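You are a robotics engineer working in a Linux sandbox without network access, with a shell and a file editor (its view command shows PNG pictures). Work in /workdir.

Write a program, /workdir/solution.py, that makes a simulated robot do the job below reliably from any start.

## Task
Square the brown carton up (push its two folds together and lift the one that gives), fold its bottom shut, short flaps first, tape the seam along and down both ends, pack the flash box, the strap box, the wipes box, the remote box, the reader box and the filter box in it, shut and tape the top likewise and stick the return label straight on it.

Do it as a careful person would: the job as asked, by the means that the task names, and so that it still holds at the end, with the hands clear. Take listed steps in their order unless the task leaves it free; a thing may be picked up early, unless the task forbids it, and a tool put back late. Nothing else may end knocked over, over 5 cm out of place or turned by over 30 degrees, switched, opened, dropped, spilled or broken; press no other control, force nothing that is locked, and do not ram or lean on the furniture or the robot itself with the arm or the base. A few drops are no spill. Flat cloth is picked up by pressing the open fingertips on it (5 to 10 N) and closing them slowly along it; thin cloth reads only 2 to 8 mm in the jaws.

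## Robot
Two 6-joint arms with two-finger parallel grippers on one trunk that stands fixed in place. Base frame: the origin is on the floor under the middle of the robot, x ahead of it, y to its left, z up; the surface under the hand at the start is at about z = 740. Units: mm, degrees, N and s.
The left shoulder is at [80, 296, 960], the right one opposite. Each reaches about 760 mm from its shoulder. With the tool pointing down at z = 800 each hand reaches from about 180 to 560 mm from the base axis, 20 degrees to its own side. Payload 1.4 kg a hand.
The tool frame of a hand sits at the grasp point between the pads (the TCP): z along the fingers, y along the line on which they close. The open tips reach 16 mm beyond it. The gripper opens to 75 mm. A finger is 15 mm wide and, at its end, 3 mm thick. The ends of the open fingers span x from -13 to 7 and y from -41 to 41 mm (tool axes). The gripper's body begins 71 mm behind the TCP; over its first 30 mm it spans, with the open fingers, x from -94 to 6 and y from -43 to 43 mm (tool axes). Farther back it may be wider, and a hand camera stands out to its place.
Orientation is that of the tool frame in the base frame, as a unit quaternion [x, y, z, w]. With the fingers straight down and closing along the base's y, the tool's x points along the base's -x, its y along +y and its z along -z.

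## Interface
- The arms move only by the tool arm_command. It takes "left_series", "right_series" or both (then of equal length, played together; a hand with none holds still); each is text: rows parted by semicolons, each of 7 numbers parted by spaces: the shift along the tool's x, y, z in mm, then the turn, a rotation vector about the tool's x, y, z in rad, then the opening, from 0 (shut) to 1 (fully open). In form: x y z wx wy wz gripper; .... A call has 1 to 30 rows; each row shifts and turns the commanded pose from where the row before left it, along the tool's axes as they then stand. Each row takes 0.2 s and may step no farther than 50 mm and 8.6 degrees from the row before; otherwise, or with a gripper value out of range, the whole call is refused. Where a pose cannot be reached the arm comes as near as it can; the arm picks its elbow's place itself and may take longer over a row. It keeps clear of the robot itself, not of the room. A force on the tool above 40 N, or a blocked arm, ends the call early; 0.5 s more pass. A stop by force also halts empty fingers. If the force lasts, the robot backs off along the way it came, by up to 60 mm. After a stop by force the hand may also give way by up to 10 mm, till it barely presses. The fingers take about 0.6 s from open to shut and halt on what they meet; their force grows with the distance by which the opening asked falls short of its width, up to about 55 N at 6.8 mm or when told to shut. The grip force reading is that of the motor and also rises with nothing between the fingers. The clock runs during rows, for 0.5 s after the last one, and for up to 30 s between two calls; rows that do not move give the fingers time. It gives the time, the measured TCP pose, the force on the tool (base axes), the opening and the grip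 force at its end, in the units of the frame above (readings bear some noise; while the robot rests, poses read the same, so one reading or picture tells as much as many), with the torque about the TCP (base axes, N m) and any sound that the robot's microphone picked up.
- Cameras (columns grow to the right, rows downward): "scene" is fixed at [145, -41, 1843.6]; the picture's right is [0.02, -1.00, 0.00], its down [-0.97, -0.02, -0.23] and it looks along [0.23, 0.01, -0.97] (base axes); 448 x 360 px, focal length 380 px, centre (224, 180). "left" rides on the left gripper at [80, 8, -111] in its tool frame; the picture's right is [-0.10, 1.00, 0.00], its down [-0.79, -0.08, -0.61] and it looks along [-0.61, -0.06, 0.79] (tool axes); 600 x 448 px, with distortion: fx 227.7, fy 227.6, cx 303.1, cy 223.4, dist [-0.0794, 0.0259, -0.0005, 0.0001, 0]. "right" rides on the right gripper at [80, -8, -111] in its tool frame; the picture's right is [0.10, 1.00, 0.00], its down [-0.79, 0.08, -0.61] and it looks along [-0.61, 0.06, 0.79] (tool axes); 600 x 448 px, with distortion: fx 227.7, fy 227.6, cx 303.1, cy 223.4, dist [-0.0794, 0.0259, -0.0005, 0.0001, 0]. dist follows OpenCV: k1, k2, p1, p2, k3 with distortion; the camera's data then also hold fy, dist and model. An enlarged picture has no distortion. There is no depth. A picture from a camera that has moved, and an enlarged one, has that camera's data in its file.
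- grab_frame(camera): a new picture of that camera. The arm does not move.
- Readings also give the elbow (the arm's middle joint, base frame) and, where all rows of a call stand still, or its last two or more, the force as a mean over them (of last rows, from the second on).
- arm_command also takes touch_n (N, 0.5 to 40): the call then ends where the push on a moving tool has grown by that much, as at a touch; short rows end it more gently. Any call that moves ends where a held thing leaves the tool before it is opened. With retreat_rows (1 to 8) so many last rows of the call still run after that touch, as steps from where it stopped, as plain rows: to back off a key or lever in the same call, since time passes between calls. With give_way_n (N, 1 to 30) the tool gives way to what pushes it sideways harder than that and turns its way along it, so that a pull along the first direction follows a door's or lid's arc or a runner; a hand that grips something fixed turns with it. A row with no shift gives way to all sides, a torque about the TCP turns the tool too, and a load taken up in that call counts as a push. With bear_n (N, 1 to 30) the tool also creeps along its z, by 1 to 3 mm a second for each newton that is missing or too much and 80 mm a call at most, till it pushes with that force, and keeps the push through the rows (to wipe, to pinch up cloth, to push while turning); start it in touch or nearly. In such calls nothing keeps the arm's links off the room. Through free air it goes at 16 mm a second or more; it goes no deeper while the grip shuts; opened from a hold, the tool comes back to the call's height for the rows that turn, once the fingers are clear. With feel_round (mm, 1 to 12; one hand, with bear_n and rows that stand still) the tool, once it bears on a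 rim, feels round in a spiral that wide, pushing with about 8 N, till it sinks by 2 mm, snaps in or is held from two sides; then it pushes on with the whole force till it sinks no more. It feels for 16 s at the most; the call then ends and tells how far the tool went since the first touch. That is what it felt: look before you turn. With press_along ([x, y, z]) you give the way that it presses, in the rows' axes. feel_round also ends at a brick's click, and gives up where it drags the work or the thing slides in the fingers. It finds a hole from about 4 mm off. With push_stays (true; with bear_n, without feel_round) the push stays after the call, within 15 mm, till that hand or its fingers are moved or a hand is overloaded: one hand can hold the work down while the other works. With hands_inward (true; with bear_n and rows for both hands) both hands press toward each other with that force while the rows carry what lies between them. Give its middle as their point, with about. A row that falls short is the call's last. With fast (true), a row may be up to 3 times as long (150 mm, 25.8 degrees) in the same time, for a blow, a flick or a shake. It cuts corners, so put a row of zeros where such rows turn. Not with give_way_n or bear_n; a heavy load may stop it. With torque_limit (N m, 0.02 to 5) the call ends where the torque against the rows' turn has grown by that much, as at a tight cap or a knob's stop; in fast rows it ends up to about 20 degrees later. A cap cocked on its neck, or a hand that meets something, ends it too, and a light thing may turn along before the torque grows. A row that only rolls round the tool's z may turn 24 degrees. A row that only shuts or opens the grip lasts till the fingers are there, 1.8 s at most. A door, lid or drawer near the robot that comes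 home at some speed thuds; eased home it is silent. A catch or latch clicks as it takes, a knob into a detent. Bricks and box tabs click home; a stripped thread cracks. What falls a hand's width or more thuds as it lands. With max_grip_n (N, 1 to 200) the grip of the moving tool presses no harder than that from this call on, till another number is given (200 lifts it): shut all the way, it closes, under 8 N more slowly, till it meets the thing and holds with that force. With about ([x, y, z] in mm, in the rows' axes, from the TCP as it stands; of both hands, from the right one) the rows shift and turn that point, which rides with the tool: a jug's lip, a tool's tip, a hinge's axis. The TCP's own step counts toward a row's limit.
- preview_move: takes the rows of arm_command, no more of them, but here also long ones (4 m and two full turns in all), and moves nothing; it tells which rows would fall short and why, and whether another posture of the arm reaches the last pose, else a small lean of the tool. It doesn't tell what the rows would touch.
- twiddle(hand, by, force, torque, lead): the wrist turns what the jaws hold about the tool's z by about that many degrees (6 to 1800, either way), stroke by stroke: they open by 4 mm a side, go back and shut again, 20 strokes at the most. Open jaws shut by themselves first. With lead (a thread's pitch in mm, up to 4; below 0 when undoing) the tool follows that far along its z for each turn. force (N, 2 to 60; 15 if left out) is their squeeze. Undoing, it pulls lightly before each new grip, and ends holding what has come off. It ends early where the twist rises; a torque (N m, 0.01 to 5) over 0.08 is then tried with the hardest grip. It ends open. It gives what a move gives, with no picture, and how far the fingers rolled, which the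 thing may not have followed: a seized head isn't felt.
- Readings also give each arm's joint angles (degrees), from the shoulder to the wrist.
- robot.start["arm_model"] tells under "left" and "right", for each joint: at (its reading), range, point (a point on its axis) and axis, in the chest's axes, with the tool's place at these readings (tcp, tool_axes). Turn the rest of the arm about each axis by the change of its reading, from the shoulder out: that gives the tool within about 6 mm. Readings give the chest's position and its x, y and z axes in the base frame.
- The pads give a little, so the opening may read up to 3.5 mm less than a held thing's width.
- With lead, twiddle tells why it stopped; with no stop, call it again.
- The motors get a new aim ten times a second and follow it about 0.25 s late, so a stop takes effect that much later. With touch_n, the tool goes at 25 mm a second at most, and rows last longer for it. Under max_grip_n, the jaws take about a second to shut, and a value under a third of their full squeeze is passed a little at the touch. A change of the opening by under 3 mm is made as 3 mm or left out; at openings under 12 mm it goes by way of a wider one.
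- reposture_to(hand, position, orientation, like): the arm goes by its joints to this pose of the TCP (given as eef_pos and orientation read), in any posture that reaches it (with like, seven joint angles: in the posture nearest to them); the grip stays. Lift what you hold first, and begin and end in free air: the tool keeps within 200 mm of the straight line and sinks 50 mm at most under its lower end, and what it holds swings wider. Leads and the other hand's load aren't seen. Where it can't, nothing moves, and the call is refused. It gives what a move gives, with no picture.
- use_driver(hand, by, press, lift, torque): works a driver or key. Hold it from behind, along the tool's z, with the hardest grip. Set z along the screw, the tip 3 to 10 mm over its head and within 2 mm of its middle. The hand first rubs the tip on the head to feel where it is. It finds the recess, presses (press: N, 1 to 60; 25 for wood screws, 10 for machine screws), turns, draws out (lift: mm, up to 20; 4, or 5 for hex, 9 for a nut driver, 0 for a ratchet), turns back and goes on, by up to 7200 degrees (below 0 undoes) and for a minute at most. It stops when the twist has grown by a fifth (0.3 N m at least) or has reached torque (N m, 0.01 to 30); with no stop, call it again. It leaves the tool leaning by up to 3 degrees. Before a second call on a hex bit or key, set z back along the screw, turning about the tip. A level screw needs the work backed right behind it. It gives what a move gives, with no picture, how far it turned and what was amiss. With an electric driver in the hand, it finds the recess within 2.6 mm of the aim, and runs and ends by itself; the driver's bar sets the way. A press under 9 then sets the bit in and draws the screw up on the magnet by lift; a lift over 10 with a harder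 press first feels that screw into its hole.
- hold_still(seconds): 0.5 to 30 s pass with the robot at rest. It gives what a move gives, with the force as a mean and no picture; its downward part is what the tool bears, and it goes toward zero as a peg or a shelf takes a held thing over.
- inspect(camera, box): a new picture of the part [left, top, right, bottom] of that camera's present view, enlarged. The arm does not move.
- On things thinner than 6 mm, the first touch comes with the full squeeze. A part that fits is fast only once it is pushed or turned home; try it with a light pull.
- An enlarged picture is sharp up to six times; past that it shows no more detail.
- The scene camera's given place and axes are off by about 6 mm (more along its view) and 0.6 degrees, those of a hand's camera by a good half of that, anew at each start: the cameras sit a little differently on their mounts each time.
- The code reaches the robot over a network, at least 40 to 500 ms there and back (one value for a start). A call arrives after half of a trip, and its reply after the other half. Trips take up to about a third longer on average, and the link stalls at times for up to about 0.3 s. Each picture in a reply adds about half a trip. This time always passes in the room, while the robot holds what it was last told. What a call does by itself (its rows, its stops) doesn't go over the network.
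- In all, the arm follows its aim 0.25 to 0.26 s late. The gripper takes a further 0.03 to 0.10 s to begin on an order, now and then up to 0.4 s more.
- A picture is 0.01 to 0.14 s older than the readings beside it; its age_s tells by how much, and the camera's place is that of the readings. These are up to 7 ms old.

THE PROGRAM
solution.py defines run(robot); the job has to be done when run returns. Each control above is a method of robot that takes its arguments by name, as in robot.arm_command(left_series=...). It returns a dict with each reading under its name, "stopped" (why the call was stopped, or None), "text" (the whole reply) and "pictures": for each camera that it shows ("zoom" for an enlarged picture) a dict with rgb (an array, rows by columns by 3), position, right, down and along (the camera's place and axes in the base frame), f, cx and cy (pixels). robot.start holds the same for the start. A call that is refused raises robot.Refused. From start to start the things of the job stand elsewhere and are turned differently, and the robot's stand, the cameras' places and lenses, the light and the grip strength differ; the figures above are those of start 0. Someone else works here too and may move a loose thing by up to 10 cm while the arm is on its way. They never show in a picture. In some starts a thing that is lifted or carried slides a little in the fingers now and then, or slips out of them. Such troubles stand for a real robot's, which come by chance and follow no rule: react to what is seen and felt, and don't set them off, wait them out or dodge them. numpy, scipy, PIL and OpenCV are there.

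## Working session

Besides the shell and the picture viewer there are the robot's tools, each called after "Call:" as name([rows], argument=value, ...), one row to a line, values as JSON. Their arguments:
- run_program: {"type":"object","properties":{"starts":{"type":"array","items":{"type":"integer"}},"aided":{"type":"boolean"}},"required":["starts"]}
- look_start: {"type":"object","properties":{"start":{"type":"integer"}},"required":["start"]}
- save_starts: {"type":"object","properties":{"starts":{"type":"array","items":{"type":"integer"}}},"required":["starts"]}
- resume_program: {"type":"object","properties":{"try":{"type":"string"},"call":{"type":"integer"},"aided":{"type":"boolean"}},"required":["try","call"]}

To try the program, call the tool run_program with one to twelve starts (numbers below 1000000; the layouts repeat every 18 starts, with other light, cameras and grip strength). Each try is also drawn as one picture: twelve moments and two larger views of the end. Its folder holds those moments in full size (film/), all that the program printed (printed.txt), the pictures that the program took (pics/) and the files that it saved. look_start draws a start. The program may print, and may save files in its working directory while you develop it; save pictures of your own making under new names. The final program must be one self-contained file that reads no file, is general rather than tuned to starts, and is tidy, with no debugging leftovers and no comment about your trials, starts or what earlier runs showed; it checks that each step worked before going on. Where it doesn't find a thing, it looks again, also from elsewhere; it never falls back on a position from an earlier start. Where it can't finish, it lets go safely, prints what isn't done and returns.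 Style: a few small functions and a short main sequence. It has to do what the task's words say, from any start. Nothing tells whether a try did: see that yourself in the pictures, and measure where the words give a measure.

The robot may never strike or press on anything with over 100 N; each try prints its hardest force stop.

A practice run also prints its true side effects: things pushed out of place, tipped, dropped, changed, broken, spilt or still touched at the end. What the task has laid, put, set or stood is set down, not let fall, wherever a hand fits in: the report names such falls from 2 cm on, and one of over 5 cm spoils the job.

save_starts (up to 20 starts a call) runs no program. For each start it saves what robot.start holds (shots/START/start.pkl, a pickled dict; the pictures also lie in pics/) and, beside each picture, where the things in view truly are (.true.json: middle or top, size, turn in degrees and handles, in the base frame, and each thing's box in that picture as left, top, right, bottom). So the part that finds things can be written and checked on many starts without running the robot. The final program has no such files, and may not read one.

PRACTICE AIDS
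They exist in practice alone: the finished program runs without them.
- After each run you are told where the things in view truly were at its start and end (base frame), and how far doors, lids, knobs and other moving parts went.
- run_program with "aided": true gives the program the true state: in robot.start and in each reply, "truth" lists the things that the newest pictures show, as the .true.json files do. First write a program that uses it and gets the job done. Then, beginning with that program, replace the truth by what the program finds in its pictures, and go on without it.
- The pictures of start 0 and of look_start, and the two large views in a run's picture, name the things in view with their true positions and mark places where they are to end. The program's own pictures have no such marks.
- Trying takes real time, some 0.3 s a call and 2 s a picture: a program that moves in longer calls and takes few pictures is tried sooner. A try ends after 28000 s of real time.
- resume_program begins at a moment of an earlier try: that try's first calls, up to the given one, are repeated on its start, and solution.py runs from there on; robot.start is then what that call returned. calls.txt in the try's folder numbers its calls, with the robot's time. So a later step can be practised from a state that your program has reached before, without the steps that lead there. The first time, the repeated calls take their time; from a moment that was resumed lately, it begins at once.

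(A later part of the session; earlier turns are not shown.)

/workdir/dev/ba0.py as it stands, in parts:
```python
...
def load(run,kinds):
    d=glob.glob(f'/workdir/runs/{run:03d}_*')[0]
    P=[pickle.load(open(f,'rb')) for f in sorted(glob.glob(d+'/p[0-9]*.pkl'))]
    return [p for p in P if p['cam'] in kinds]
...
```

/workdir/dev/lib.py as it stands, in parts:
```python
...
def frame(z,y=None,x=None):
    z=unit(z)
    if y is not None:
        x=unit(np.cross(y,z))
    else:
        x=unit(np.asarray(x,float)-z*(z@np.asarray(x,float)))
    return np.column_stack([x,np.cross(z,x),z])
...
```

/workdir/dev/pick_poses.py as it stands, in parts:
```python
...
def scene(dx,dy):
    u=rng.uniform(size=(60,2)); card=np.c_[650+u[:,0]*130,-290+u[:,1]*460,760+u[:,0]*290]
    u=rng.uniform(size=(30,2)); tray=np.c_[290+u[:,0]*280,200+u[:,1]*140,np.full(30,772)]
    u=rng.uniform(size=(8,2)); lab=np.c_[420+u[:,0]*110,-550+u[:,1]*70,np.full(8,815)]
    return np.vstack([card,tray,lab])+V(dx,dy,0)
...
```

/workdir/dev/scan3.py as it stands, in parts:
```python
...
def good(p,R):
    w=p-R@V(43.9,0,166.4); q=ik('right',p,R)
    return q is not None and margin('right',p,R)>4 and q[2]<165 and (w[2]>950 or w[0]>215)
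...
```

```bash
mkdir -p /workdir/src; cd /workdir/src; cat > 1_arm.py <<'E'
"""Sets up a flat carton, tapes its bottom, packs six boxes, tapes its top and labels it.

Lengths are in mm, angles in degrees and forces in N. All places are in the calibrated base frame.
"""
import itertools
import re
from collections import namedtuple

import cv2
import numpy as np
from scipy.optimize import least_squares
from scipy.spatial.transform import Rotation


class Failed(Exception):
    """A step could not be done."""


# ---------------------------------------------------------------- geometry

X, Y, Z = np.eye(3)
ZERO = np.zeros(3)
DOWN = np.diag([-1., 1., -1.])
TABLE = 740
RANDOM = np.random.default_rng(0)


def vec(*values):
    return np.array(values, float)


def norm(v):
    return np.linalg.norm(v, axis=-1)


def sin(deg):
    return np.sin(np.radians(deg))


def cos(deg):
    return np.cos(np.radians(deg))


def atan2(y, x):
    return np.degrees(np.arctan2(y, x))


def wrap(deg, period=360):
    return (deg + period / 2) % period - period / 2


def rot(axis, deg):
    """Rotation matrices about a unit axis, for one angle or an array of them."""
    cross = np.array([[0, -axis[2], axis[1]], [axis[2], 0, -axis[0]], [-axis[1], axis[0], 0]])
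    deg = np.asarray(deg, float)[..., None, None]
    return np.eye(3) + sin(deg) * cross + (1 - cos(deg)) * (cross @ cross)


def rotvec(R):
    return Rotation.from_matrix(R).as_rotvec(degrees=True)


def turned(v):
    return Rotation.from_rotvec(v, degrees=True).as_matrix()


def lean(left=0, ahead=0, yaw=0):
    """Tool pointing down, its top leaning to the left and its tip ahead, all turned by yaw."""
    return rot(Z, yaw) @ rot(X, -left) @ rot(Y, -ahead) @ DOWN


def corners(low, high):
    return np.array(list(itertools.product(*zip(low, high))), float)


class Place(namedtuple('Place', 'x y yaw')):
    """A frame that lies level; heights in it are those of the base frame."""

    @property
    def R(self):
        return rot(Z, self.yaw)

    def at(self, *local):
        return self.world(vec(*local))

    def world(self, points):
        return points @ self.R.T + vec(self.x, self.y, 0)

    def local(self, points):
        return (points - vec(self.x, self.y, 0)) @ self.R

    def moved(self, x=0, y=0, yaw=0):
        return Place(*self.at(x, y, 0)[:2], self.yaw + yaw)

    def facing(self, yaw, period=180):
        """The same place, described with the one of its equivalent turns that is nearest to yaw."""
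        return self._replace(yaw=yaw + wrap(self.yaw - yaw, period))


class Block(namedtuple('Block', 'place low high')):
    """An upright box between two corners, which are given in a place's frame."""

    def distance(self, points):
        local = self.place.local(points)
        out = np.maximum(vec(*self.low) - local, local - vec(*self.high))
        return norm(np.maximum(out, 0)) + np.minimum(out.max(-1), 0)

    def corners(self):
        return self.place.world(corners(self.low, self.high))


# ---------------------------------------------------------------- arm model

LEFT, RIGHT = HANDS = 'left', 'right'
SIDE = {LEFT: 1, RIGHT: -1}
AXES = np.array([Z, Y, Y, Y, X, Z])
LINKS = np.array([(20, 0, 0), (0, 0, 264), (-60, 0, 245), (0, 0, 73.9), (0, 0, 0), (43.9, 0, 166.4)])
LOWER, UPPER = vec(-140, -88, 20, -88, -88, -118), vec(140, 118, 168, 88, 88, 118)
SERVO_GIVE = np.degrees(1 / vec(80, 80, 80, 10, 10, 10))  # degrees per N m, shown by the readings
GEAR_GIVE = vec(0, .035, 0, .3, .3, 0)  # degrees per N m, hidden from the readings
WEIGHTS = [(1, 13.7, (0, 0, 132)), (2, 9.8, (-30, 0, 122)), (3, 4.4, (0, 0, 37)), (4, 3.9, (0, 0, 38)),
           (5, 6.9, (0, 0, 95))]  # joint, weight and where it acts in that joint's frame
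LINK_BALLS = [(1, (0, 0, 130, 45)), (2, (0, 0, 0, 55)), (2, (-55, 0, 70, 42)), (2, (-60, 0, 150, 42)),
              (3, (0, 0, 0, 42)), (4, (0, 0, 0, 35)), (3, (-55, 0, 74, 38))]
HAND_BALLS = np.array([(-20, 20, -80, 28), (-20, -20, -80, 28), (-70, 20, -85, 28), (-70, -20, -85, 28),
                       (-44, 0, -120, 32), (87, 0, -125, 20), (50, 0, -125, 12), (15, 0, -125, 12)], float)
FINGER_BALLS = np.array([(-3, 1, 8, 9), (-12, 4, -14, 16), (-20, 8, -45, 22), (-62, 8, -50, 24)], float)
TIP = vec(-2, 0, 17)
ORIGIN = Place(0, 0, 0)
TRUNK = [Block(ORIGIN, (-300, -420, 0), (150, 420, 890)), Block(ORIGIN, (-150, -70, 0), (30, 70, 2000))]


def shoulder(hand):
    return vec(60, 300 * SIDE[hand], 960)


def chain(hand, q):
    """Origin and axes of each joint's frame, and last of the tool."""
    p, R, frames = shoulder(hand) + np.zeros(np.shape(q)[:-1] + (3,)), np.eye(3), []
    for axis, link, angle in zip(AXES, LINKS, np.moveaxis(q, -1, 0)):
        R = R @ rot(axis, angle)
        frames.append((p, R))
        p = p + R @ link
    return frames + [(p, R)]


def forward(hand, q):
    return chain(hand, q)[-1]


def inverse(hand, p, R):
    """Joint angles for a tool pose; out of reach, the elbow's angle falls below its limit."""
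    wrist = p - R @ LINKS[5] - shoulder(hand)
    swing = atan2(wrist[..., 1], wrist[..., 0])
    M = rot(Z, -swing) @ R
    pitch = wrap(atan2(M[..., 0, 2], M[..., 2, 2]) - 120) + 120
    tilt = -np.degrees(np.arcsin(np.clip(M[..., 1, 2], -1, 1)))
    M = rot(X, -tilt) @ rot(Y, -pitch) @ M
    out, up = norm(wrist[..., :2]) - 20 - 73.9 * sin(pitch), wrist[..., 2] - 73.9 * cos(pitch)
    upper, fore = norm(LINKS[1:3])
    stretch = (out ** 2 + up ** 2 - upper ** 2 - fore ** 2) / (2 * upper * fore)
    bend = np.degrees(np.arccos(np.clip(stretch, -1, 1))) - 100 * np.maximum(stretch - 1, 0)
    lift = atan2(out, up) - atan2(fore * sin(bend), upper + fore * cos(bend))
    bend = bend + atan2(60, 245)
    return np.stack([swing, lift, bend, pitch - lift - bend, tilt, atan2(M[..., 1, 0], M[..., 0, 0])], -1)


def slack(q):
    """Degrees that are left before the first joint limit."""
    return np.minimum(q - LOWER, UPPER - q).min(-1)


def torques(frames, point, force, last=5):
    """Joint torques (N m) from a force at a point of the link behind the joint last."""
    return np.stack([(R @ axis * np.cross(point - p, force)).sum(-1) * (joint <= last)
                     for joint, (axis, (p, R)) in enumerate(zip(AXES, frames))], -1) / 1000


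def sag(hand, q):
    frames = chain(hand, q)
    return GEAR_GIVE * sum(torques(frames, frames[joint][0] + frames[joint][1] @ vec(*at), -weight * Z, joint)
                           for joint, weight, at in WEIGHTS)


def balls(hand, q, opening, held=()):
    """Middles and radii of balls that cover an arm and what it holds."""
    frames = chain(hand, q)
    finger = FINGER_BALLS + vec(0, opening / 2, 0, 0)
    parts = LINK_BALLS + [(6, ball) for ball in (*HAND_BALLS, *finger, *(finger * vec(1, -1, 1, 1)), *held)]
    middles = [frames[joint][0] + frames[joint][1] @ vec(*ball[:3]) for joint, ball in parts]
    return np.stack(middles, -2), vec(*(ball[3] for _, ball in parts))


class Way(namedtuple('Way', 'p R grip force at', defaults=(0, ZERO, TIP))):
    """Puts the tool's point at on p, with the axes R, the jaws grip mm apart, pushing with force."""

    @property
    def tcp(self):
        return self.p - self.R @ self.at

    def joints(self, hand):
        return inverse(hand, self.tcp, self.R)

    def but(self, shift=ZERO, **changes):
        return self._replace(p=self.p + shift, **changes)

    def toward(self, end, count):
        """Evenly spaced ways from this one to end."""
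        p, turn = self.tcp + self.R @ end.at, rotvec(self.R.T @ end.R)
        return [Way(p + u * (end.p - p), self.R @ turned(u * turn), end.grip,
                    self.force + u * (end.force - self.force), end.at) for u in np.arange(1, count + 1) / count]


def joint_way(hand, q, grip=0):
    return Way(*forward(hand, q), grip, ZERO, ZERO)


Load = namedtuple('Load', 'weight middle balls', defaults=(0, ZERO, ()))  # in the tool's frame

E
cat > 2_rig.py <<'E'

# ---------------------------------------------------------------- moving

RESTS = [vec(20, -10, 115, 70, 0, 0), vec(60, -25, 130, 75, 0, 0), vec(105, -30, 135, 75, 0, 0)]


class Arm:
    """One arm: its calibration, its last readings and what it was last told."""

    def __init__(self, hand, reply):
        self.hand, self.offsets, self.mount, self.load = hand, np.zeros(6), np.zeros(6), Load()
        self.read(reply)
        self.aim, self.sent = Way(ZERO, DOWN, self.width), None
        self.adopt()

    def read(self, reply):
        hand, side = self.hand, SIDE[self.hand]
        swing, lift, _, bend, pitch, tilt, roll = reply[hand + '_joint angles']
        self.q = vec(-side * swing, lift, bend, pitch, -side * (tilt - 90), -side * roll)
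        self.reading = vec(*reply[hand + '_eef_pos']), Rotation.from_quat(reply[hand + '_orientation']).as_matrix()
        self.force, self.width = vec(*reply[hand + '_wrist_force']), reply[hand + '_gripper_width']

    def adopt(self):
        """Takes the measured pose as the commanded one, as the robot does after a stop."""
        self.sent, self.aim = self.reading, Way(*self.pose(), self.aim.grip, ZERO, ZERO)

    def burden(self, q, force=ZERO, at=TIP):
        frames = chain(self.hand, q)
        p, R = frames[-1]
        return torques(frames, p + R @ self.load.middle, -self.load.weight * Z) - torques(frames, p + R @ at, force)

    def joints(self):
        return self.q + self.offsets + sag(self.hand, self.q) + GEAR_GIVE * self.burden(self.q)

    def pose(self):
        return forward(self.hand, self.joints())

    def point(self, at=TIP):
        p, R = self.pose()
        return p + R @ at

    def command(self, way):
        """The pose to ask for so that the soft arm takes up a way and pushes as it says."""
        q = way.joints(self.hand)
        q = q - self.offsets - sag(self.hand, q) - (SERVO_GIVE + GEAR_GIVE) * self.burden(q, way.force, way.at)
        return forward(self.hand, np.clip(q, LOWER + 1, UPPER - 1))

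    def balls(self, q=None, grip=None):
        return balls(self.hand, self.joints() if q is None else q, self.width if grip is None else grip,
                     self.load.balls)


def row_text(start, end, grip):
    (p0, R0), (p1, R1) = start, end
    return ' '.join('%.5f' % v for v in (*(R0.T @ (p1 - p0)), *np.radians(rotvec(R0.T @ R1)), min(grip / 75, 1)))


def rows_between(start, end, step, turn):
    return int(max(norm(end[0] - start[0]) / step, norm(rotvec(start[1].T @ end[1])) / turn)) + 1


class Rig:
    """The robot with its calibration, and the obstacles that it knows of."""

    def __init__(self, robot):
        self.robot, self.heard = robot, []
        self.arms = {hand: Arm(hand, robot.start) for hand in HANDS}
        self.left, self.right = self.arms.values()
        self.lenses = {name: Lens.of(picture) for name, picture in robot.start['pictures'].items()}
        self.scene_error, self.white = np.zeros(6), {}
        self.blocks = {'unknown': Block(ORIGIN, (0, -900, 0), (900, 900, 825)),
                       'back': Block(ORIGIN, (575, -900, 0), (1500, 900, 1100))}

    def call(self, name, **arguments):
        reply = getattr(self.robot, name)(**arguments)
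        for arm in self.arms.values():
            arm.read(reply)
        self.heard += re.findall(r'\w+', reply.get('heard', ''))
        return reply

    def wait(self, seconds=.5):
        self.call('hold_still', seconds=seconds)

    def move(self, step=15, turn=7, left=(), right=(), **options):
        """Leads one hand or both through their ways, in step. Gives the reason if they were stopped."""
        paths = {arm: ways for arm, ways in ((self.left, left), (self.right, right)) if ways}
        rows, last = [], [(arm.aim, arm.sent) for arm in paths]
        for ends in zip(*paths.values()):
            count = max(max(rows_between((a.tcp, a.R), (b.tcp, b.R), step, turn), int(norm(b.force - a.force) / 3) + 1)
                        for (a, _), b in zip(last, ends))
            for ways in zip(*(a.toward(b, count) for (a, _), b in zip(last, ends))):
                poses = [arm.command(way) for arm, way in zip(paths, ways)]
                parts = max(rows_between(sent, pose, 48, 8.4) for (_, sent), pose in zip(last, poses))
                steps = [Way(*sent, at=ZERO).toward(Way(*pose, at=ZERO), parts) for (_, sent), pose in zip(last, poses)]
                rows += [[(way, part[:2]) for way, part in zip(ways, row)] for row in zip(*steps)]
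                last = rows[-1]
        for first in range(0, len(rows), 30):
            stopped = self.play(dict(zip(paths, zip(*rows[first:first + 30]))), options)
            if stopped:
                return stopped
        return None

    def play(self, rows, options):
        poses = {arm: [arm.sent] + [pose for _, pose in rows[arm]] for arm in rows}
        series = {arm.hand + '_series': ';'.join(row_text(before, pose, way.grip)
                                                 for before, (way, pose) in zip(poses[arm], rows[arm])) for arm in rows}
        reply = self.call('arm_command', **series, **options)
        stopped = reply['stopped']
        for arm in self.arms.values():
            if arm in rows:
                arm.aim, arm.sent = rows[arm][-1]
            if stopped or any(key.startswith(arm.hand + ' hand out of reach') for key in reply):
                arm.adopt()
            row = arm in rows and stopped and "row's line" in stopped and re.search(r'in row (\d+)', stopped)
            if row:
                (start, _), (end, R) = poses[arm][int(row[1]) - 1:int(row[1]) + 1]
                line = end - start
                arm.sent = start + line * ((arm.reading[0] - start) @ line) / max(line @ line, 1e-6), R
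        return stopped

    def go(self, hand, *ways, **options):
        return self.move(**{hand: ways}, **options)

    def clearance(self, hand, q, grip, ignore=()):
        """Least distance from an arm in the postures q to the obstacles and the other arm."""
        middles, radii = self.arms[hand].balls(q, grip)
        blocks = TRUNK + [block for name, block in self.blocks.items() if name not in ignore]
        gaps = [block.distance(middles) - radii for block in blocks]
        for name, other in self.arms.items():
            if name != hand and name not in ignore:
                gaps += [norm(middles - middle) - radii - radius for middle, radius in zip(*other.balls())]
        return np.min(gaps, (0, -1))

    def route(self, hand, start, end, grip):
        """Postures that lead from start to end with room to spare, by as short a way as is found."""
        def judged(stops):
            u = np.linspace(0, 1, 14)[:, None]
            q = (stops[:, :-1, None] * (1 - u) + stops[:, 1:, None] * u).reshape(len(stops), -1, 6)
            away = np.minimum(abs(q - start).max(-1) + rooms[0], abs(q - end).max(-1) + rooms[1])
            lack = np.maximum(np.minimum(away - 3, 25) - self.clearance(hand, q, grip), 0).max(-1)
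            cost = norm(np.diff(stops, axis=1) * vec(1, 1, 1, .6, .6, .4)).sum(-1) + 12 * lack
            return stops[cost.argmin()], lack[cost.argmin()]

        rooms = self.clearance(hand, np.array([start, end]), grip)
        best, lack = judged(np.linspace(start, end, 4)[None])
        for spread in (12, 25, 12, 40, 20, 8, 50, 25, 12, 6):
            if lack < 2:
                break
            stops = np.repeat(best[None], 80, 0)
            stops[1:, 1:3] += spread * (RANDOM.normal(size=(79, 1, 6)) + RANDOM.normal(size=(79, 2, 6))) / 1.4
            stops[:, 1:3] = np.clip(stops[:, 1:3], LOWER + 5, UPPER - 5)
            best, lack = judged(stops)
        if lack > 20:
            raise Failed(f'there is no free way for the {hand} arm')
        return best

    def travel(self, hand, way):
        """Takes a hand through free air to a way, round what is known to stand there."""
        arm = self.arms[hand]
        start, end = (np.clip(w.joints(hand), LOWER, UPPER) for w in (arm.aim, way))
        stops = self.route(hand, start, end, max(arm.width, way.grip))
        postures = [q for a, b in zip(stops, stops[1:]) for q in np.linspace(a, b, int(abs(b - a).max() / 6) + 2)[1:]]
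        stopped = self.go(hand, *(joint_way(hand, q, way.grip) for q in postures[:-1]), way, step=48, turn=8.4)
        if stopped:
            raise Failed(f'the {hand} arm was stopped on its way')

    def rest(self, hand, level=0):
        """Draws an empty arm back, the farther the higher the level, and pins down its commanded pose."""
        arm, way = self.arms[hand], joint_way(hand, RESTS[level] * vec(SIDE[hand], 1, 1, 1, 1, 1))
        if norm(arm.aim.tcp - way.tcp) > 1:
            self.travel(hand, way)

E
cat > 3_see.py <<'E'

# ---------------------------------------------------------------- seeing

class Lens(namedtuple('Lens', 'position axes f centre size')):
    """A pinhole camera; the columns of axes are the picture's right, its down and the line of sight."""

    @staticmethod
    def of(picture):
        axes = np.column_stack([picture['right'], picture['down'], picture['along']])
        return Lens(vec(*picture['position']), Rotation.from_matrix(axes).as_matrix(), picture['f'],
                    vec(picture['cx'], picture['cy']), vec(*picture['rgb'].shape[1::-1]))

    def project(self, points):
        local = (points - self.position) @ self.axes
        return self.centre + self.f * local[..., :2] / np.maximum(local[..., 2:], 20)

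    def lift(self, pixels, height):
        """The points at a height that are seen at these pixels."""
        flat = (np.asarray(pixels) - self.centre) / self.f
        rays = flat @ self.axes[:, :2].T + self.axes[:, 2]
        return self.position + rays * (height - self.position[2]) / rays[..., 2:]

    def nudged(self, error):
        return self._replace(position=self.position + error[:3], axes=turned(error[3:]) @ self.axes)


def hidden(eye, points, middles, radii):
    """Tells for each point whether one of the balls lies between it and the eye."""
    rays = points - eye
    far = norm(rays)[..., None]
    along = np.clip((rays / far) @ (middles - eye).T, 0, far)
    return (norm(eye + along[..., None] * (rays / far)[..., None, :] - middles) < radii).any(-1)

E
cat > ../tools/build <<'E'
#!/bin/bash
cd /workdir; cat src/[0-9]*.py > dev/sol.py
E
chmod +x ../tools/build; ../tools/build; cd ../dev; python3 - <<'E'
import sol,lib,kin,numpy as np,time
for h,s in(('left',1),('right',-1)):
    J=np.array([20,30,100,20,60,40.]); q=np.array([-s*20,30,100,20,-s*(60-90),-s*40.])
    p,R=kin.fk(h,J); p1,R1=sol.forward(h,q); print(abs(p-p1).max(),abs(R-R1).max(),sol.inverse(h,p,R)-q,lib.sag(h,J)*10,sol.sag(h,q)*10)
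    for r in sol.RESTS: print(sol.forward(h,r*[s,1,1,1,1,1])[0])
t=time.time(); [sol.sag('left',q) for _ in range(100)]; print((time.time()-t)*10,'ms')
E
python3 -c "
import pickle; s=pickle.load(open('/workdir/shots/2/start.pkl','rb')); print(s.keys()); print({k:{a:b for a,b in v.items() if a!='rgb'} for k,v in s['pictures'].items() if k!='right'})
for n in range(0,36,3):
    s=pickle.load(open(f'/workdir/shots/{n}/start.pkl','rb')); print(s['left_joint angles'],s['right_joint angles'],s['pictures']['left']['f'],s['chest position'],s['chest axes'][0])"
```

```text
1.1368683772161603e-13 2.7755575615628914e-16 [ 0.  0. -0.  0.  0.  0.] [0.  3.4 0.  2.5 1.  0. ] [ 0.   3.4  0.   2.5 -1.  -0. ]
[251.3 369.6 971.3]
[118.4 401.1 953.5]
[ 35.1 393.  942.9]
1.1368683772161603e-13 2.7755575615628914e-16 [ 0.  0. -0.  0. -0. -0.] [0.  3.4 0.  2.5 1.  0. ] [0.  3.4 0.  2.5 1.  0. ]
[ 251.3 -369.6  971.3]
[ 118.4 -401.1  953.5]
[  35.1 -393.   942.9]
0.7802605628967285 ms
dict_keys(['stopped', 'text', 't', 'left_eef_pos', 'left_orientation', 'left_wrist_force', 'left_wrist_torque', 'left_gripper_width', 'left_grip_force', 'left_joint angles', 'left_elbow', 'right_eef_pos', 'right_orientation', 'right_wrist_force', 'right_wrist_torque', 'right_gripper_width', 'right_grip_force', 'right_joint angles', 'right_elbow', 'chest position', 'chest axes', 'pictures', 'arm_model'])
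{'scene': {'position': array([ 153. , 1012.4, 1744.8]), 'right': array([-0.9701, -0.2428,  0.    ]), 'down': array([-0.1667,  0.6659, -0.7272]), 'along': array([ 0.1765, -0.7054, -0.6865]), 'f': 494.5, 'cx': 224.0, 'cy': 180.0, 'age_s': 0.097}, 'left': {'position': array([ 217.6,  268. , 1109.9]), 'right': array([9.710e-02, 9.952e-01, 1.000e-04]), 'down': array([ 0.7865, -0.0769,  0.6128]), 'along': array([ 0.6098, -0.0594, -0.7903]), 'f': 227.7, 'cx': 303.1, 'cy': 223.4, 'fy': 227.6, 'dist': array([-0.0794,  0.0259, -0.0005,  0.0001,  0.    ]), 'model': 'radial', 'age_s': 0.039}}
[11.4, 7.6, 0.0, 87.0, 85.4, 90.0, 11.4] [45.3, 19.5, 0.0, 87.0, 73.1, 89.7, 45.2] 227.7 [-0.0, -0.1, 960.0] [1.0, 0.0004, 0.0]
[-19.8, -1.9, 0.0, 102.9, 79.0, 89.8, -19.8] [52.2, 33.3, 0.0, 66.9, 79.6, 90.3, 52.0] 227.7 [0.1, -0.1, 960.0] [1.0, 0.0, 0.0]
[16.9, 14.7, 0.0, 93.4, 71.6, 89.6, 17.0] [44.2, 17.2, 0.0, 90.1, 72.6, 90.1, 44.0] 227.7 [-0.0, 0.0, 960.0] [1.0, 0.0, 0.0]
[-48.3, 22.9, 0.0, 82.2, 74.3, 90.5, -48.2] [44.0, 16.9, 0.0, 90.3, 71.3, 90.0, 44.0] 227.7 [0.1, -0.1, 960.0] [1.0, 0.0004, 0.0]
[-47.7, 3.2, 0.0, 96.7, 79.6, 91.2, -47.6] [45.5, 20.0, 0.0, 86.4, 73.3, 90.4, 45.4] 227.7 [0.1, -0.1, 960.0] [1.0, 0.0004, 0.0]
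[-14.1, 0.0, 0.0, 110.0, 69.2, 90.5, -14.4] [51.7, 32.3, 0.0, 68.6, 79.0, 89.7, 51.6] 227.7 [0.1, 0.1, 959.9] [1.0, 0.0, 0.0]
[10.8, 6.0, 0.0, 97.2, 76.8, 90.0, 10.8] [44.3, 17.4, 0.0, 89.8, 72.4, 90.4, 44.2] 227.7 [-0.0, -0.2, 960.1] [1.0, 0.0, 0.0]
[-57.8, 1.3, 0.0, 97.1, 81.1, 91.2, -57.7] [53.9, 36.7, 0.0, 61.5, 81.6, 90.3, 53.6] 227.7 [-0.0, -0.1, 960.1] [1.0, 0.0, 0.0]
[16.3, 13.8, 0.0, 94.4, 71.5, 90.3, 16.4] [35.3, 23.1, 0.0, 82.1, 74.7, 90.3, 35.0] 227.7 [-0.2, -0.0, 960.0] [1.0, 0.0, 0.0]
[-48.3, 22.8, 0.0, 82.3, 74.2, 90.6, -48.3] [46.8, 22.7, 0.0, 75.5, 81.0, 89.6, 46.7] 227.7 [-0.0, -0.1, 960.0] [1.0, 0.0, 0.0]
[11.9, 7.9, 0.0, 88.9, 83.1, 90.4, 12.0] [48.6, 26.0, 0.0, 78.0, 75.8, 89.7, 48.5] 227.7 [0.1, -0.0, 960.0] [1.0, 0.0, 0.0]
[-19.7, 7.1, 0.0, 102.4, 69.4, 90.5, -19.7] [50.5, 29.8, 0.0, 72.3, 77.7, 89.7, 50.3] 227.7 [-0.0, 0.2, 960.1] [1.0, 0.0, 0.0]
```

```bash
cd /workdir; df -h . | tail -1; du -sh runs; python3 - <<'E'
s=open('src/2_rig.py').read()
s=s.replace("RESTS = [vec(20, -10, 115, 70, 0, 0), vec(60, -25, 130, 75, 0, 0), vec(105, -30, 135, 75, 0, 0)]","RESTS = [vec(swing, -8, 110, 72, 0, 0) for swing in (20, 60, 105)]")
s=s.replace("""        self.read(reply)
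        self.aim,""","""        self.read(reply)
        self.mounted = Lens.of(reply['pictures'][hand]).carried(self.reading, (ZERO, np.eye(3)))
        self.aim,""")
s=s.replace("""        self.lenses = {name: Lens.of(picture) for name, picture in robot.start['pictures'].items()}
        self.scene_error, self.white = np.zeros(6), {}
""","""        self.scene, self.scene_error = Lens.of(robot.start['pictures']['scene']), np.zeros(6)
""")
s=s.rstrip()+'''

    def picture(self, points, camera='scene'):
        """An enlarged picture of the room round these points, and the lens that took it."""
        arm = self.arms.get(camera)
        if arm:
            self.wait()
        lens = arm.mounted.carried((ZERO, np.eye(3)), arm.pose()) if arm else self.scene.nudged(self.scene_error)
        pixels = np.clip(lens.project(points), 0, lens.size)
        half = lens.size / 2 * np.clip((np.ptp(pixels, axis=0) / lens.size).max(), 1 / 7, 1)
        middle = np.clip((pixels.min(0) + pixels.max(0)) / 2, half, lens.size - half)
        shot = self.robot.inspect(camera=camera, box=[int(v) for v in (*(middle - half), *(middle + half))])
        picture = shot['pictures']['zoom']
        lens = Lens.of(picture)
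        if arm:
            lens = lens.carried(arm.reading, (ZERO, np.eye(3))).nudged(arm.mount)
        return picture['rgb'], lens.carried((ZERO, np.eye(3)), arm.pose()) if arm else lens.nudged(self.scene_error)

'''
open('src/2_rig.py','w').write(s)
s=open('src/3_see.py').read()
s=s.replace("""    def nudged(self""","""    def carried(self, old, new):
        \"\"\"The lens after what it rides on has gone from one pose to another.\"\"\"
        turn = new[1] @ old[1].T
        return self._replace(position=new[0] + turn @ (self.position - old[0]), axes=turn @ self.axes)

    def nudged(self""")
open('src/3_see.py','w').write(s)
E
tools/build
cat > dev/hooks.py <<'E'
"""development aids: logs, saved pictures, truth"""
import pickle,sys,glob,os,time,traceback,numpy as np,cv2
import sol
from sol import *
np.set_printoptions(precision=1,suppress=True,linewidth=250)
class G: n=0; t=0; truth={}; f=None; rig=None; cpu=0
def log(*a):
    if G.f is None: G.f=open('log.txt','w')
    print(' '.join(str(x) for x in a).replace('[ ','[').replace('  ',' ').replace('  ',' '),file=G.f,flush=True)
class Spy:
    def __init__(s,robot): s.robot=robot; s.start=robot.start; s.Refused=robot.Refused; s.note(robot.start)
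    def note(s,r):
        G.t=r.get('t',G.t); G.last=r
        for t in r.get('truth',[]): G.truth[t['name']]=dict(t,n=G.n)
    def __getattr__(s,name):
        def f(**k):
            G.n+=1; r=getattr(s.robot,name)(**k); s.note(r); return r
        return f
def where():
    return '/'.join([f.name for f in traceback.extract_stack() if f.filename.endswith(('sol.py','exp.py')) and f.name not in('run','play','move','go','picture','attempt','<lambda>')][-3:])
def state(rig,arms,extra=''):
    r=G.last; more={k:v for k,v in r.items() if not k.startswith(('left','right','chest','stop')) and k not in('t','text','pictures','truth')}
    more.update({k:v for k,v in r.items() if 'out of reach' in k})
    for a in arms:
        at=a.aim.at if a.aim.at.any() else TIP; p=a.point(at)
        log(f'#{G.n} t={G.t} {where()} {a.hand[0]} p{p} e{p-a.aim.tcp-a.aim.R@at} F{a.force} w{a.width} q{a.q.round().astype(int)}',(r.get('stopped') or '')[:70],more or '',extra); more=''
_play=Rig.play
def play(s,rows,options):
    for a in rows:
        m=min(slack(w.joints(a.hand)) for w,_ in rows[a])
        if m<0: log('LIMIT',where(),a.hand,round(m),min((w.joints(a.hand) for w,_ in rows[a]),key=slack))
    r=_play(s,rows,options); state(s,rows); return r
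Rig.play=play
_pic=Rig.picture
def picture(s,points,camera='scene'):
    rgb,lens=_pic(s,points,camera); raw=Lens.of(G.last['pictures']['zoom'])
    pickle.dump(dict(png=cv2.imencode('.png',rgb)[1],lens=tuple(lens),raw=tuple(raw),cam=camera,where=where(),truth=dict(G.truth),n=G.n,
        arms={h:dict(q=a.q,joints=a.joints(),width=a.width,reading=a.reading,held=a.load.balls,force=a.force) for h,a in s.arms.items()}),open(f'p{G.n:03d}_{camera}.pkl','wb'))
    return rgb,lens
Rig.picture=picture
def load(f):
    d=pickle.load(open(f,'rb')); d['rgb']=cv2.imdecode(d.pop('png'),1); d['lens']=Lens(*d['lens']); d['raw']=Lens(*d['raw']); return d
def shots(run,start=None,cam='*'):
    fs=glob.glob(f'/workdir/runs/{run:03d}_start{"*" if start is None else start}/p[0-9]*_{cam}.pkl')
    return sorted((load(f) for f in fs),key=lambda d:d['n'])
def montage(ims,cols=4,h=300,out='m',names=None):
    ims=[cv2.resize(i,(int(i.shape[1]*h/i.shape[0]),h),interpolation=cv2.INTER_AREA if i.shape[0]>h else cv2.INTER_CUBIC) for i in ims]; w=max(i.shape[1] for i in ims)
    m=np.zeros((h*((len(ims)+cols-1)//cols),w*min(cols,len(ims)),3),'uint8')
    for k,i in enumerate(ims):
        m[k//cols*h:k//cols*h+h,k%cols*w:k%cols*w+i.shape[1]]=i
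        if names: cv2.putText(m,str(names[k]),(k%cols*w+2,k//cols*h+12),0,.4,(0,255,255))
    cv2.imwrite(f'/workdir/pics/{out}.png',m[...,::-1])
E
cat > solution.py <<'E'
import sys, traceback; sys.path.insert(0,'/workdir/dev')
import hooks, exp
def run(robot):
    try: exp.run(hooks.Spy(robot))
    except Exception: hooks.log(traceback.format_exc()[-900:])
E
cp dev/exp.py dev/exp_old.py
cat > dev/exp.py <<'E'
from hooks import *
def run(robot):
    rig=Rig(robot)
    for h in HANDS: rig.rest(h,2)
    rig.picture(corners((0,-1500,740),(1200,1500,740)))
    for x,y in((450,400),(430,60),(470,-330)): rig.picture(corners((x-200,y-260,740),(x+200,y+260,740)))
    T=G.truth; pl=lambda n,d=90: Place(*T[n]['centre'][:2],T[n]['yaw']+d)
    things=[Block(pl('loan tray'),(-165,-100,0),(165,100,790)),Block(pl('brown carton'),(-127,-260,0),(127,110,755))]
    if 'red tape gun' in T: things.append(Block(pl('red tape gun',0),(-155,-65,0),(155,65,800)))
    if 'label feeder' in T: things.append(Block(pl('label feeder'),(-90,-75,0),(65,75,816)))
    edge=T['carton leaflet']['centre'][0]-495 if 'carton leaflet' in T else 380; touches=[]
    rig.picture(corners((edge+300,-450,740),(edge+600,350,1000)))
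    for h in HANDS:
        s=SIDE[h]; arm=rig.arms[h]
        q=RANDOM.uniform((-70,-20,40,-70,-70,-110),(70,70,150,80,70,110),(30000,6)); p,R=forward(h,q); eye=rig.scene.position
        ok=(p[:,0]>280)&(p[:,0]<560)&(s*p[:,1]>-150)&(s*p[:,1]<520)&(p[:,2]>850)&(p[:,2]<1000)&(R[:,2,2]<-.2)&(abs((R[:,:,2]*(p-eye)).sum(1))<.8*norm(p-eye))
        q=q[ok]; q=q[rig.clearance(h,q,75)>12]; good=[]
        for k in q:
            m,r=arm.balls(k,75); p,R=forward(h,k); tips=p+vec((0,40,16),(0,-40,16),(0,40,-10),(0,-40,-10))@R.T
            bg=rig.scene.lift(rig.scene.project(tips),740); u=rig.scene.project(tips)
            if hidden(eye,tips,m[:15],r[:15]+12).any() or bg[:,0].min()<edge+20 or min(b.distance(bg).min() for b in things[:1]+things[2:])<20 or (u<15).any() or (u>rig.scene.size-15).any(): continue
            good.append(k)
            if len(good)==14: break
        log(h,len(q),len(good))
        while good:
            k=good.pop(int(np.argmin([norm(g-arm.q) for g in good]))); rig.travel(h,joint_way(h,k,75)); rig.wait()
            rig.picture(arm.point()+corners((-55,)*3,(55,)*3)); rig.picture(corners((-2000,-2000,0),(2000,2000,700)),h)
        keep=rig.blocks; spots=[]
        P=RANDOM.uniform((edge+25,-450,740),(580,450,740),(600,3)); P=P[(s*P[:,1]>-100)&(np.min([b.distance(P) for b in things],0)>28)]
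        rig.blocks=dict(enumerate(things),table=Block(ORIGIN,(edge,-900,0),(1200,900,740)),back=Block(ORIGIN,(edge+370,-900,0),(1500,900,1100)))
        W=[Way(p,lean(0,a,atan2(p[1]-300*s,p[0]-60))) for p in P for a in(0,20)]
        W=[w for w in W if slack(w.joints(h))>8 and slack(w.but(Z*90).joints(h))>5 and rig.clearance(h,w.but(Z*5).joints(h),0,['table'])>12]
        for _ in range(4):
            w=max(W,key=lambda w:min([norm(w.p-o) for o in spots]+[999])+w.p[0]*.01); spots.append(w.p)
            rig.travel(h,w.but(Z*90)); rig.go(h,w.but(Z*30)); rig.go(h,w.but(-Z*25),touch_n=4); touches.append((h,arm.q,arm.force)); rig.go(h,w.but(Z*90))
        rig.blocks=keep; rig.rest(h,2)
    pickle.dump(touches,open('touches.pk','wb'))
E
cat > dev/dry.py <<'E'
"""dry.py start: plays exp.run on ideal arms"""
import sys,os,json; from hooks import *
n=int(sys.argv[1]); st=pickle.load(open(f'/workdir/shots/{n}/start.pkl','rb'))
T=[t for f in glob.glob(f'/workdir/shots/{n}/pics/*.true.json') for t in json.load(open(f))['things']]
class Fake:
    Refused=ValueError
    def __init__(s):
        s.start=dict(st,truth=T); s.p={h:Arm(h,st).reading for h in HANDS}; s.g={h:75 for h in HANDS}; s.t=0
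    def read(s):
        r=dict(t=round(s.t,1),stopped=None)
        for h,(p,R) in s.p.items():
            q=inverse(h,p,R); k=SIDE[h]; r.update({h+'_eef_pos':list(p),h+'_orientation':Rotation.from_matrix(R).as_quat(),h+'_joint angles':[-k*q[0],q[1],0,q[2],q[3],90-k*q[4],-k*q[5]],h+'_wrist_force':[0,0,0.],h+'_gripper_width':s.g[h],h+'_grip_force':0})
        return r
    def arm_command(s,**k):
        for h in s.p:
            for row in k.get(h+'_series','').split(';'):
                if not row: continue
                v=vec(*row.split()); p,R=s.p[h]; s.p[h]=(p+R@v[:3],R@Rotation.from_rotvec(v[3:6]).as_matrix()); s.g[h]=75*v[6]; s.t+=.2
                assert norm(v[:3])<=50 and np.degrees(norm(v[3:6]))<=8.6,('LONG ROW',h,v)
        return s.read()
    def hold_still(s,**k): return s.read()
    def inspect(s,camera,**k): return dict(pictures={'zoom':st['pictures'][camera]})
os.makedirs('/tmp/dry',exist_ok=True); os.chdir('/tmp/dry')
import exp
try: exp.run(Spy(Fake()))
finally: os.system("grep -vE '^#' log.txt; grep '^#' log.txt | tail -1")
E
cd dev; time python3 dry.py 0
```

```text
/dev/vda        252G  2.9G   79G   4% /
1.4G	runs
left 943 14
right 889 14
#181 t=129.2 rest/travel r p[ 2.9 -513.1 968.9] e[-0. 0. -0.] F[0. 0. 0.] w0.0 q[-105 -8 110 72 0 0] 
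real	0m4.209s
user	0m4.167s
sys	0m0.187s
```

Call:
run_program(starts=[0,2], aided=true)

```text
start 0: the program ran to its end; ended at 269 s after 181 calls; force stops 0; side effects: none; picture: runs/090_start0/film.png
truly, at the start (base frame, mm): brown carton middle [400.0, 5.0, 742.0], turned -90.0 degrees; flash box middle [530.0, 314.0, 764.0], turned -90.0 degrees; brown carton inside top [355.0, 5.0, 818.0], turned -90.0 degrees; strap box middle [530.0, 224.0, 760.0], turned -90.0 degrees; wipes box middle [325.0, 314.0, 758.0], turned -90.0 degrees; remote box middle [317.0, 224.0, 757.0], turned -90.0 degrees; reader box middle [420.0, 224.0, 755.0], turned -90.0 degrees; filter box middle [425.0, 314.0, 754.0], turned -90.0 degrees; return label middle [474.0, -510.0, 815.0], turned -90.0 degrees; brown carton front bottom flap middle [311.0, 5.0, 742.0], turned to 0.0 degrees (shut 90.0, open 0.0); brown carton left bottom flap middle [315.0, 40.0, 748.0], turned to 0.0 degrees (shut 90.0, open 0.0); brown carton back bottom flap middle [311.0, -145.0, 751.0], turned to 0.0 degrees (shut 90.0, open 0.0); brown carton left wall middle [400.0, 40.0, 748.0], turned to 2.0 degrees (shut 90.0, open 0.0); brown carton back wall middle [400.0, -145.0, 751.0], turned to 178.0 degrees (shut 90.0, open 0.0); loan tray middle [425.0, 270.0, 746.0], turned -90.0 degrees; brown carton front top flap middle [489.0, 5.0, 742.0], turned to 0.0 degrees (shut 90.0, open 0.0)
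truly, at the end (base frame, mm): brown carton middle [400.0, 5.0, 742.0], turned -90.0 degrees; flash box middle [530.0, 314.0, 764.0], turned -90.0 degrees; brown carton inside top [355.0, 5.0, 818.0], turned -90.0 degrees; strap box middle [530.0, 224.0, 760.0], turned -90.0 degrees; wipes box middle [325.0, 314.0, 758.0], turned -90.0 degrees; remote box middle [317.0, 224.0, 757.0], turned -90.0 degrees; reader box middle [420.0, 224.0, 755.0], turned -90.0 degrees; filter box middle [425.0, 314.0, 754.0], turned -90.0 degrees; return label middle [474.0, -510.0, 815.0], turned -90.0 degrees
truly, parts that move: brown carton front bottom flap turns from 90 (shut) to 0 (open) degrees: 0 at the start, 0 to 0 on the way, 0 at the end; brown carton left bottom flap turns from 90 (shut) to 0 (open) degrees: 0 at the start, 0 to 0 on the way, 0 at the end; brown carton back bottom flap turns from 90 (shut) to 0 (open) degrees: 0 at the start, 0 to 0 on the way, 0 at the end; brown carton left wall turns from 90 (shut) to 0 (open) degrees: 2 at the start, 2 to 2 on the way, 2 at the end; brown carton back wall turns from 90 (shut) to 0 (open) degrees: 178 at the start, 178 to 178 on the way, 178 at the end; brown carton front top flap turns from 90 (shut) to 0 (open) degrees: 0 at the start, 0 to 0 on the way, 0 at the end; brown carton left top flap turns from 90 (shut) to 0 (open) degrees: 0 at the start, 0 to 0 on the way, 0 at the end; brown carton back top flap turns from 90 (shut) to 0 (open) degrees: 0 at the start, 0 to 0 on the way, 0 at the end

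start 2: the program ran to its end; ended at 287 s after 181 calls; force stops 0; side effects: none; picture: runs/090_start2/film.png
truly, at the start (base frame, mm): brown carton middle [422.0, 66.0, 742.0], turned -112.0 degrees; flash box middle [509.0, 360.0, 764.0], turned -89.0 degrees; brown carton inside top [381.0, 83.0, 818.0], turned -112.0 degrees; strap box middle [511.0, 270.0, 760.0], turned -89.0 degrees; wipes box middle [304.0, 357.0, 758.0], turned -89.0 degrees; remote box middle [298.0, 266.0, 757.0], turned -89.0 degrees; reader box middle [401.0, 268.0, 755.0], turned -89.0 degrees; filter box middle [404.0, 358.0, 754.0], turned -89.0 degrees; return label middle [491.0, -486.0, 815.0], turned -99.0 degrees; brown carton back bottom flap middle [283.0, -39.0, 751.0], turned to 0.0 degrees (shut 90.0, open 0.0); brown carton back wall middle [365.0, -73.0, 751.0], turned to 178.0 degrees (shut 90.0, open 0.0); brown carton front bottom flap middle [340.0, 100.0, 742.0], turned to 0.0 degrees (shut 90.0, open 0.0); brown carton left bottom flap middle [357.0, 131.0, 748.0], turned to 0.0 degrees (shut 90.0, open 0.0); loan tray middle [405.0, 314.0, 746.0], turned -89.0 degrees; brown carton left wall middle [435.0, 98.0, 748.0], turned to 2.0 degrees (shut 90.0, open 0.0); brown carton back top flap middle [447.0, -106.0, 751.0], turned to 0.0 degrees (shut 90.0, open 0.0)
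truly, at the end (base frame, mm): brown carton middle [422.0, 66.0, 742.0], turned -112.0 degrees; flash box middle [509.0, 360.0, 764.0], turned -89.0 degrees; brown carton inside top [381.0, 83.0, 818.0], turned -112.0 degrees; strap box middle [511.0, 270.0, 760.0], turned -89.0 degrees; wipes box middle [304.0, 357.0, 758.0], turned -89.0 degrees; remote box middle [298.0, 266.0, 757.0], turned -89.0 degrees; reader box middle [401.0, 268.0, 755.0], turned -89.0 degrees; filter box middle [404.0, 358.0, 754.0], turned -89.0 degrees; return label middle [491.0, -486.0, 815.0], turned -99.0 degrees
truly, parts that move: brown carton back bottom flap turns from 90 (shut) to 0 (open) degrees: 0 at the start, 0 to 0 on the way, 0 at the end; brown carton back wall turns from 90 (shut) to 0 (open) degrees: 178 at the start, 178 to 178 on the way, 178 at the end; brown carton front bottom flap turns from 90 (shut) to 0 (open) degrees: 0 at the start, 0 to 0 on the way, 0 at the end; brown carton left bottom flap turns from 90 (shut) to 0 (open) degrees: 0 at the start, 0 to 0 on the way, 0 at the end; brown carton left wall turns from 90 (shut) to 0 (open) degrees: 2 at the start, 2 to 2 on the way, 2 at the end; brown carton back top flap turns from 90 (shut) to 0 (open) degrees: 0 at the start, 0 to 0 on the way, 0 at the end; brown carton front top flap turns from 90 (shut) to 0 (open) degrees: 0 at the start, 0 to 0 on the way, 0 at the end; brown carton left top flap turns from 90 (shut) to 0 (open) degrees: 0 at the start, 0 to 0 on the way, 0 at the end
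```

```bash
cd /workdir; ls -d runs/* | tail -2; for d in $(ls -d runs/* | tail -2); do grep -v '^#' $d/log.txt; grep -E 'stopped|leant|reach' $d/log.txt | cut -c1-170; done; cd dev; python3 -c "
from hooks import *
S=shots(89,0,'scene')[:1]+shots(89,0,'scene')[5:16]+shots(90,2,'scene')[:1]+shots(90,2,'scene')[16:27] if glob.glob('/workdir/runs/090*') else shots(89,0,'scene')[:1]+shots(89,0,'scene')[5:16]+shots(89,2,'scene')[:1]+shots(89,2,'scene')[16:27]
montage([d['rgb'] for d in S],6,220)"
```

```text
runs/090_start0
runs/090_start2
left 943 14
right 889 14
#80 t=113.8 l p[579.1 431.7 736.5] e[0. 0. -0.] F[1.1 -0.7 1.6] w0.0 q[14 61 65 33 0 0] stopped in row 4 (left hand): the force on the tool changed by as much 
#84 t=122.9 l p[556. 49.8 737. ] e[0. 0. -0.] F[-0.5 1. 0.9] w0.0 q[-27 67 51 41 0 0] stopped in row 4 (left hand): the force on the tool changed by as much 
#88 t=133.0 l p[414.6 446.4 737.1] e[0. -0. 0.] F[-0.7 -0.6 1.6] w0.0 q[22 48 90 42 0 0] stopped in row 4 (left hand): the force on the tool changed by as much 
#92 t=141.5 l p[494.1 404.7 736. ] e[-0. -0. -0.] F[1.3 -1.4 1. ] w0.0 q[14 61 64 54 0 0] stopped in row 4 (left hand): the force on the tool changed by as much 
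#167 t=237.7 r p[581. -226. 740.] e[0. -0. -0.] F[1. 0.4 0.2] w0.0 q[8 58 68 33 0 0] stopped in row 4 (right hand): the force on the tool changed by as muc 
#171 t=244.6 r p[441.4 -435.1 782.1] e[0. -0. -0.] F[-0.2 0.9 0.6] w0.0 q[-20 47 79 54 -1 0] stopped in row 1 (right hand): the force on the tool changed by as muc 
#175 t=254.2 r p[557.8 -30.8 739.3] e[-0. 0. 0.] F[0.2 0.7 1.9] w0.0 q[28 70 44 44 0 0] stopped in row 4 (right hand): the force on the tool changed by as muc 
#179 t=263.1 r p[423.2 -282.8 758.8] e[-0. -0. -0.] F[-1.3 -1. -0.7] w0.0 q[2 42 95 43 0 0] stopped in row 2 (right hand): the force on the tool changed by as muc 
left 950 14
right 1181 14
#80 t=117.3 l p[576.8 166.1 738.4] e[-0. 0. -0.] F[0. -0.2 0.2] w0.0 q[-15 61 64 35 0 0] stopped in row 4 (left hand): the force on the tool changed by as much 
#84 t=126.0 l p[535.4 173.8 737.6] e[-0. 0. -0.] F[-0.7 -1.7 2.1] w0.0 q[-15 51 84 25 0 0] stopped in row 4 (left hand): the force on the tool changed by as much 
#88 t=134.1 l p[546.4 170.9 738.5] e[0. -0. 0.] F[-0.2 -1.1 0.4] w0.0 q[-15 53 79 27 0 0] stopped in row 4 (left hand): the force on the tool changed by as much 
#92 t=142.2 l p[578.5 164.9 738.3] e[-0. 0. -0.] F[2.6 -1.5 -0.2] w0.0 q[-15 61 64 34 0 0] stopped in row 4 (left hand): the force on the tool changed by as much 
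#167 t=257.4 r p[578.8 -373.8 733.4] e[-0. -0. -0.] F[-0.6 -0.2 1.2] w0.0 q[-8 58 70 31 0 0] stopped in row 4 (right hand): the force on the tool changed by as muc 
#171 t=266.8 r p[549.4 -41.3 736.6] e[-0. -0. 0.] F[2. 0.9 0.1] w0.0 q[28 66 54 39 0 0] stopped in row 4 (right hand): the force on the tool changed by as muc 
#175 t=274.9 r p[411.9 -237.4 788. ] e[-0. 0. -0.] F[0.3 0.6 1. ] w0.0 q[9 37 96 47 -2 0] stopped in row 1 (right hand): the force on the tool changed by as muc 
#179 t=281.5 r p[419.1 -409.5 763.9] e[0. -0. -0.] F[0. -0.1 -0.3] w0.0 q[-18 44 91 46 -1 0] stopped in row 1 (right hand): the force on the tool changed by as muc 
```

View /workdir/pics/m.png

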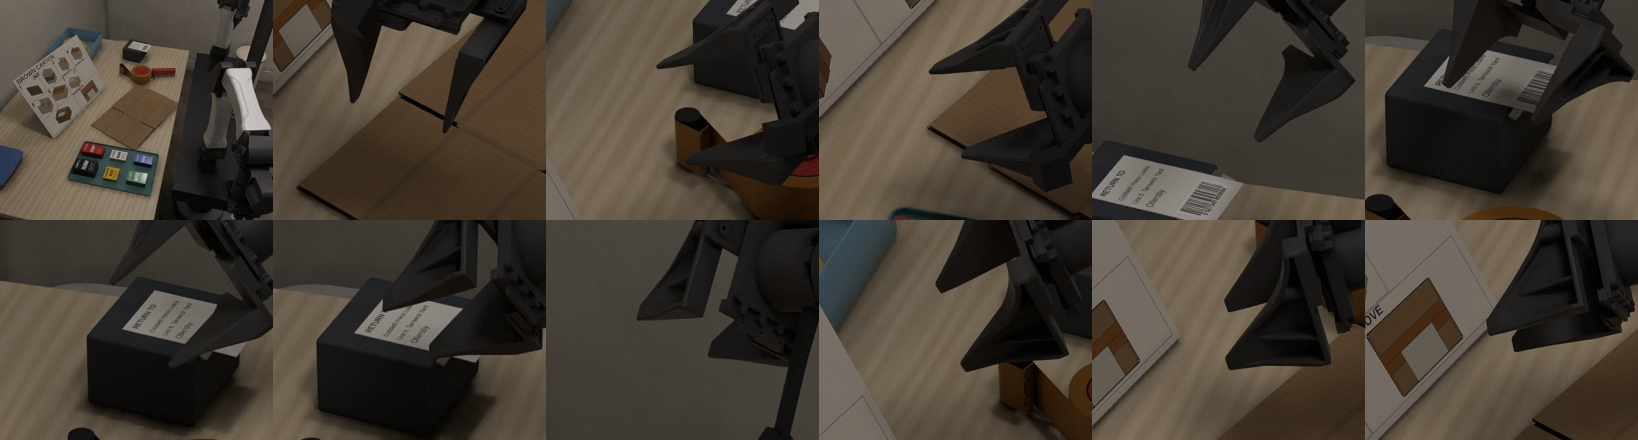

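```bash
cd /workdir/dev; cat > col.py <<'E'
from hooks import *
import json
np.set_printoptions(precision=2)
def feat(c): l=np.log(c+4.); return np.stack([l.mean(-1),l[...,0]-l[...,1],l[...,1]-l[...,2]],-1)
rows={}
for n in range(36):
    s=pickle.load(open(f'/workdir/shots/{n}/start.pkl','rb')); c=s['pictures']['scene']; L=Lens.of(c); F=feat(c['rgb'])
    T={t['name']:t for t in json.load(open(glob.glob(f'/workdir/shots/{n}/pics/*scene.true.json')[0]))['things']}
    arms=[Arm(h,s).balls() for h in HANDS]; m=np.vstack([a[0] for a in arms]); r=np.hstack([a[1] for a in arms])+25
    def col(P):
        P=P[~hidden(L.position,P,m,r)]; u=L.project(P).astype(int); u=u[(u>=0).all(1)&(u<L.size).all(1)]
        return np.median(F[u[:,1],u[:,0]],0) if len(u)>30 else None
    ref=col(RANDOM.uniform((400,-500,740),(750,700,740),(3000,3))); rows.setdefault('ref',[]).append(ref)
    for k,t in T.items():
        if k.endswith('box') or k in('return label','loan tray','brown carton'):
            w,l,h=t['size']; P=Place(*t['centre'][:2],t['yaw']).world(RANDOM.uniform((-w*.4,-l*.4,t['foot_top_z'][1]),(w*.4,l*.4,t['foot_top_z'][1]),(400,3))); v=col(P)
            if v is not None: rows.setdefault(k,[]).append(v-ref)
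for k,v in rows.items(): v=np.array(v); print(k,len(v),np.median(v,0),np.percentile(v,8,0),np.percentile(v,92,0))
ims=[]
for d in shots(90,0,'scene')[1:4]+shots(90,2,'scene')[1:4]:
    F=feat(cv2.GaussianBlur(d['rgb'],(0,0),.7)); ims+=[d['rgb'],np.clip(np.stack([F[...,1]*400+60,F[...,2]*300+30,(F[...,0]-2.5)*0],-1),0,255).astype('uint8')]
montage(ims,4,300)
E
python3 col.py
```

```text
ref 36 [4.78 0.09 0.18] [4.65 0.05 0.13] [4.97 0.13 0.24]
strap box 34 [-0.8   0.85 -0.03] [-1.06  0.64 -0.09] [-0.49  0.99  0.  ]
wipes box 22 [-0.48 -0.64  0.2 ] [-0.55 -0.7   0.03] [-0.24 -0.48  0.25]
remote box 25 [-0.63 -0.51 -0.66] [-1.12 -0.55 -0.75] [-0.32 -0.35 -0.58]
reader box 28 [-0.03 -0.08 -0.14] [-0.31 -0.09 -0.16] [ 0.44 -0.07 -0.12]
return label 34 [ 0.41 -0.08 -0.15] [ 0.33 -0.08 -0.16] [ 0.58 -0.07 -0.13]
loan tray 22 [-0.79 -0.36 -0.13] [-0.92 -0.43 -0.15] [-0.48 -0.2  -0.12]
brown carton 32 [-0.35  0.13  0.15] [-0.54  0.12  0.15] [-0.17  0.13  0.17]
flash box 30 [-1.25 -0.11 -0.18] [-1.62 -0.14 -0.2 ] [-0.8  -0.09 -0.15]
filter box 17 [-0.3   0.09  1.15] [-0.37  0.07  0.77] [-0.15  0.1   1.38]
```

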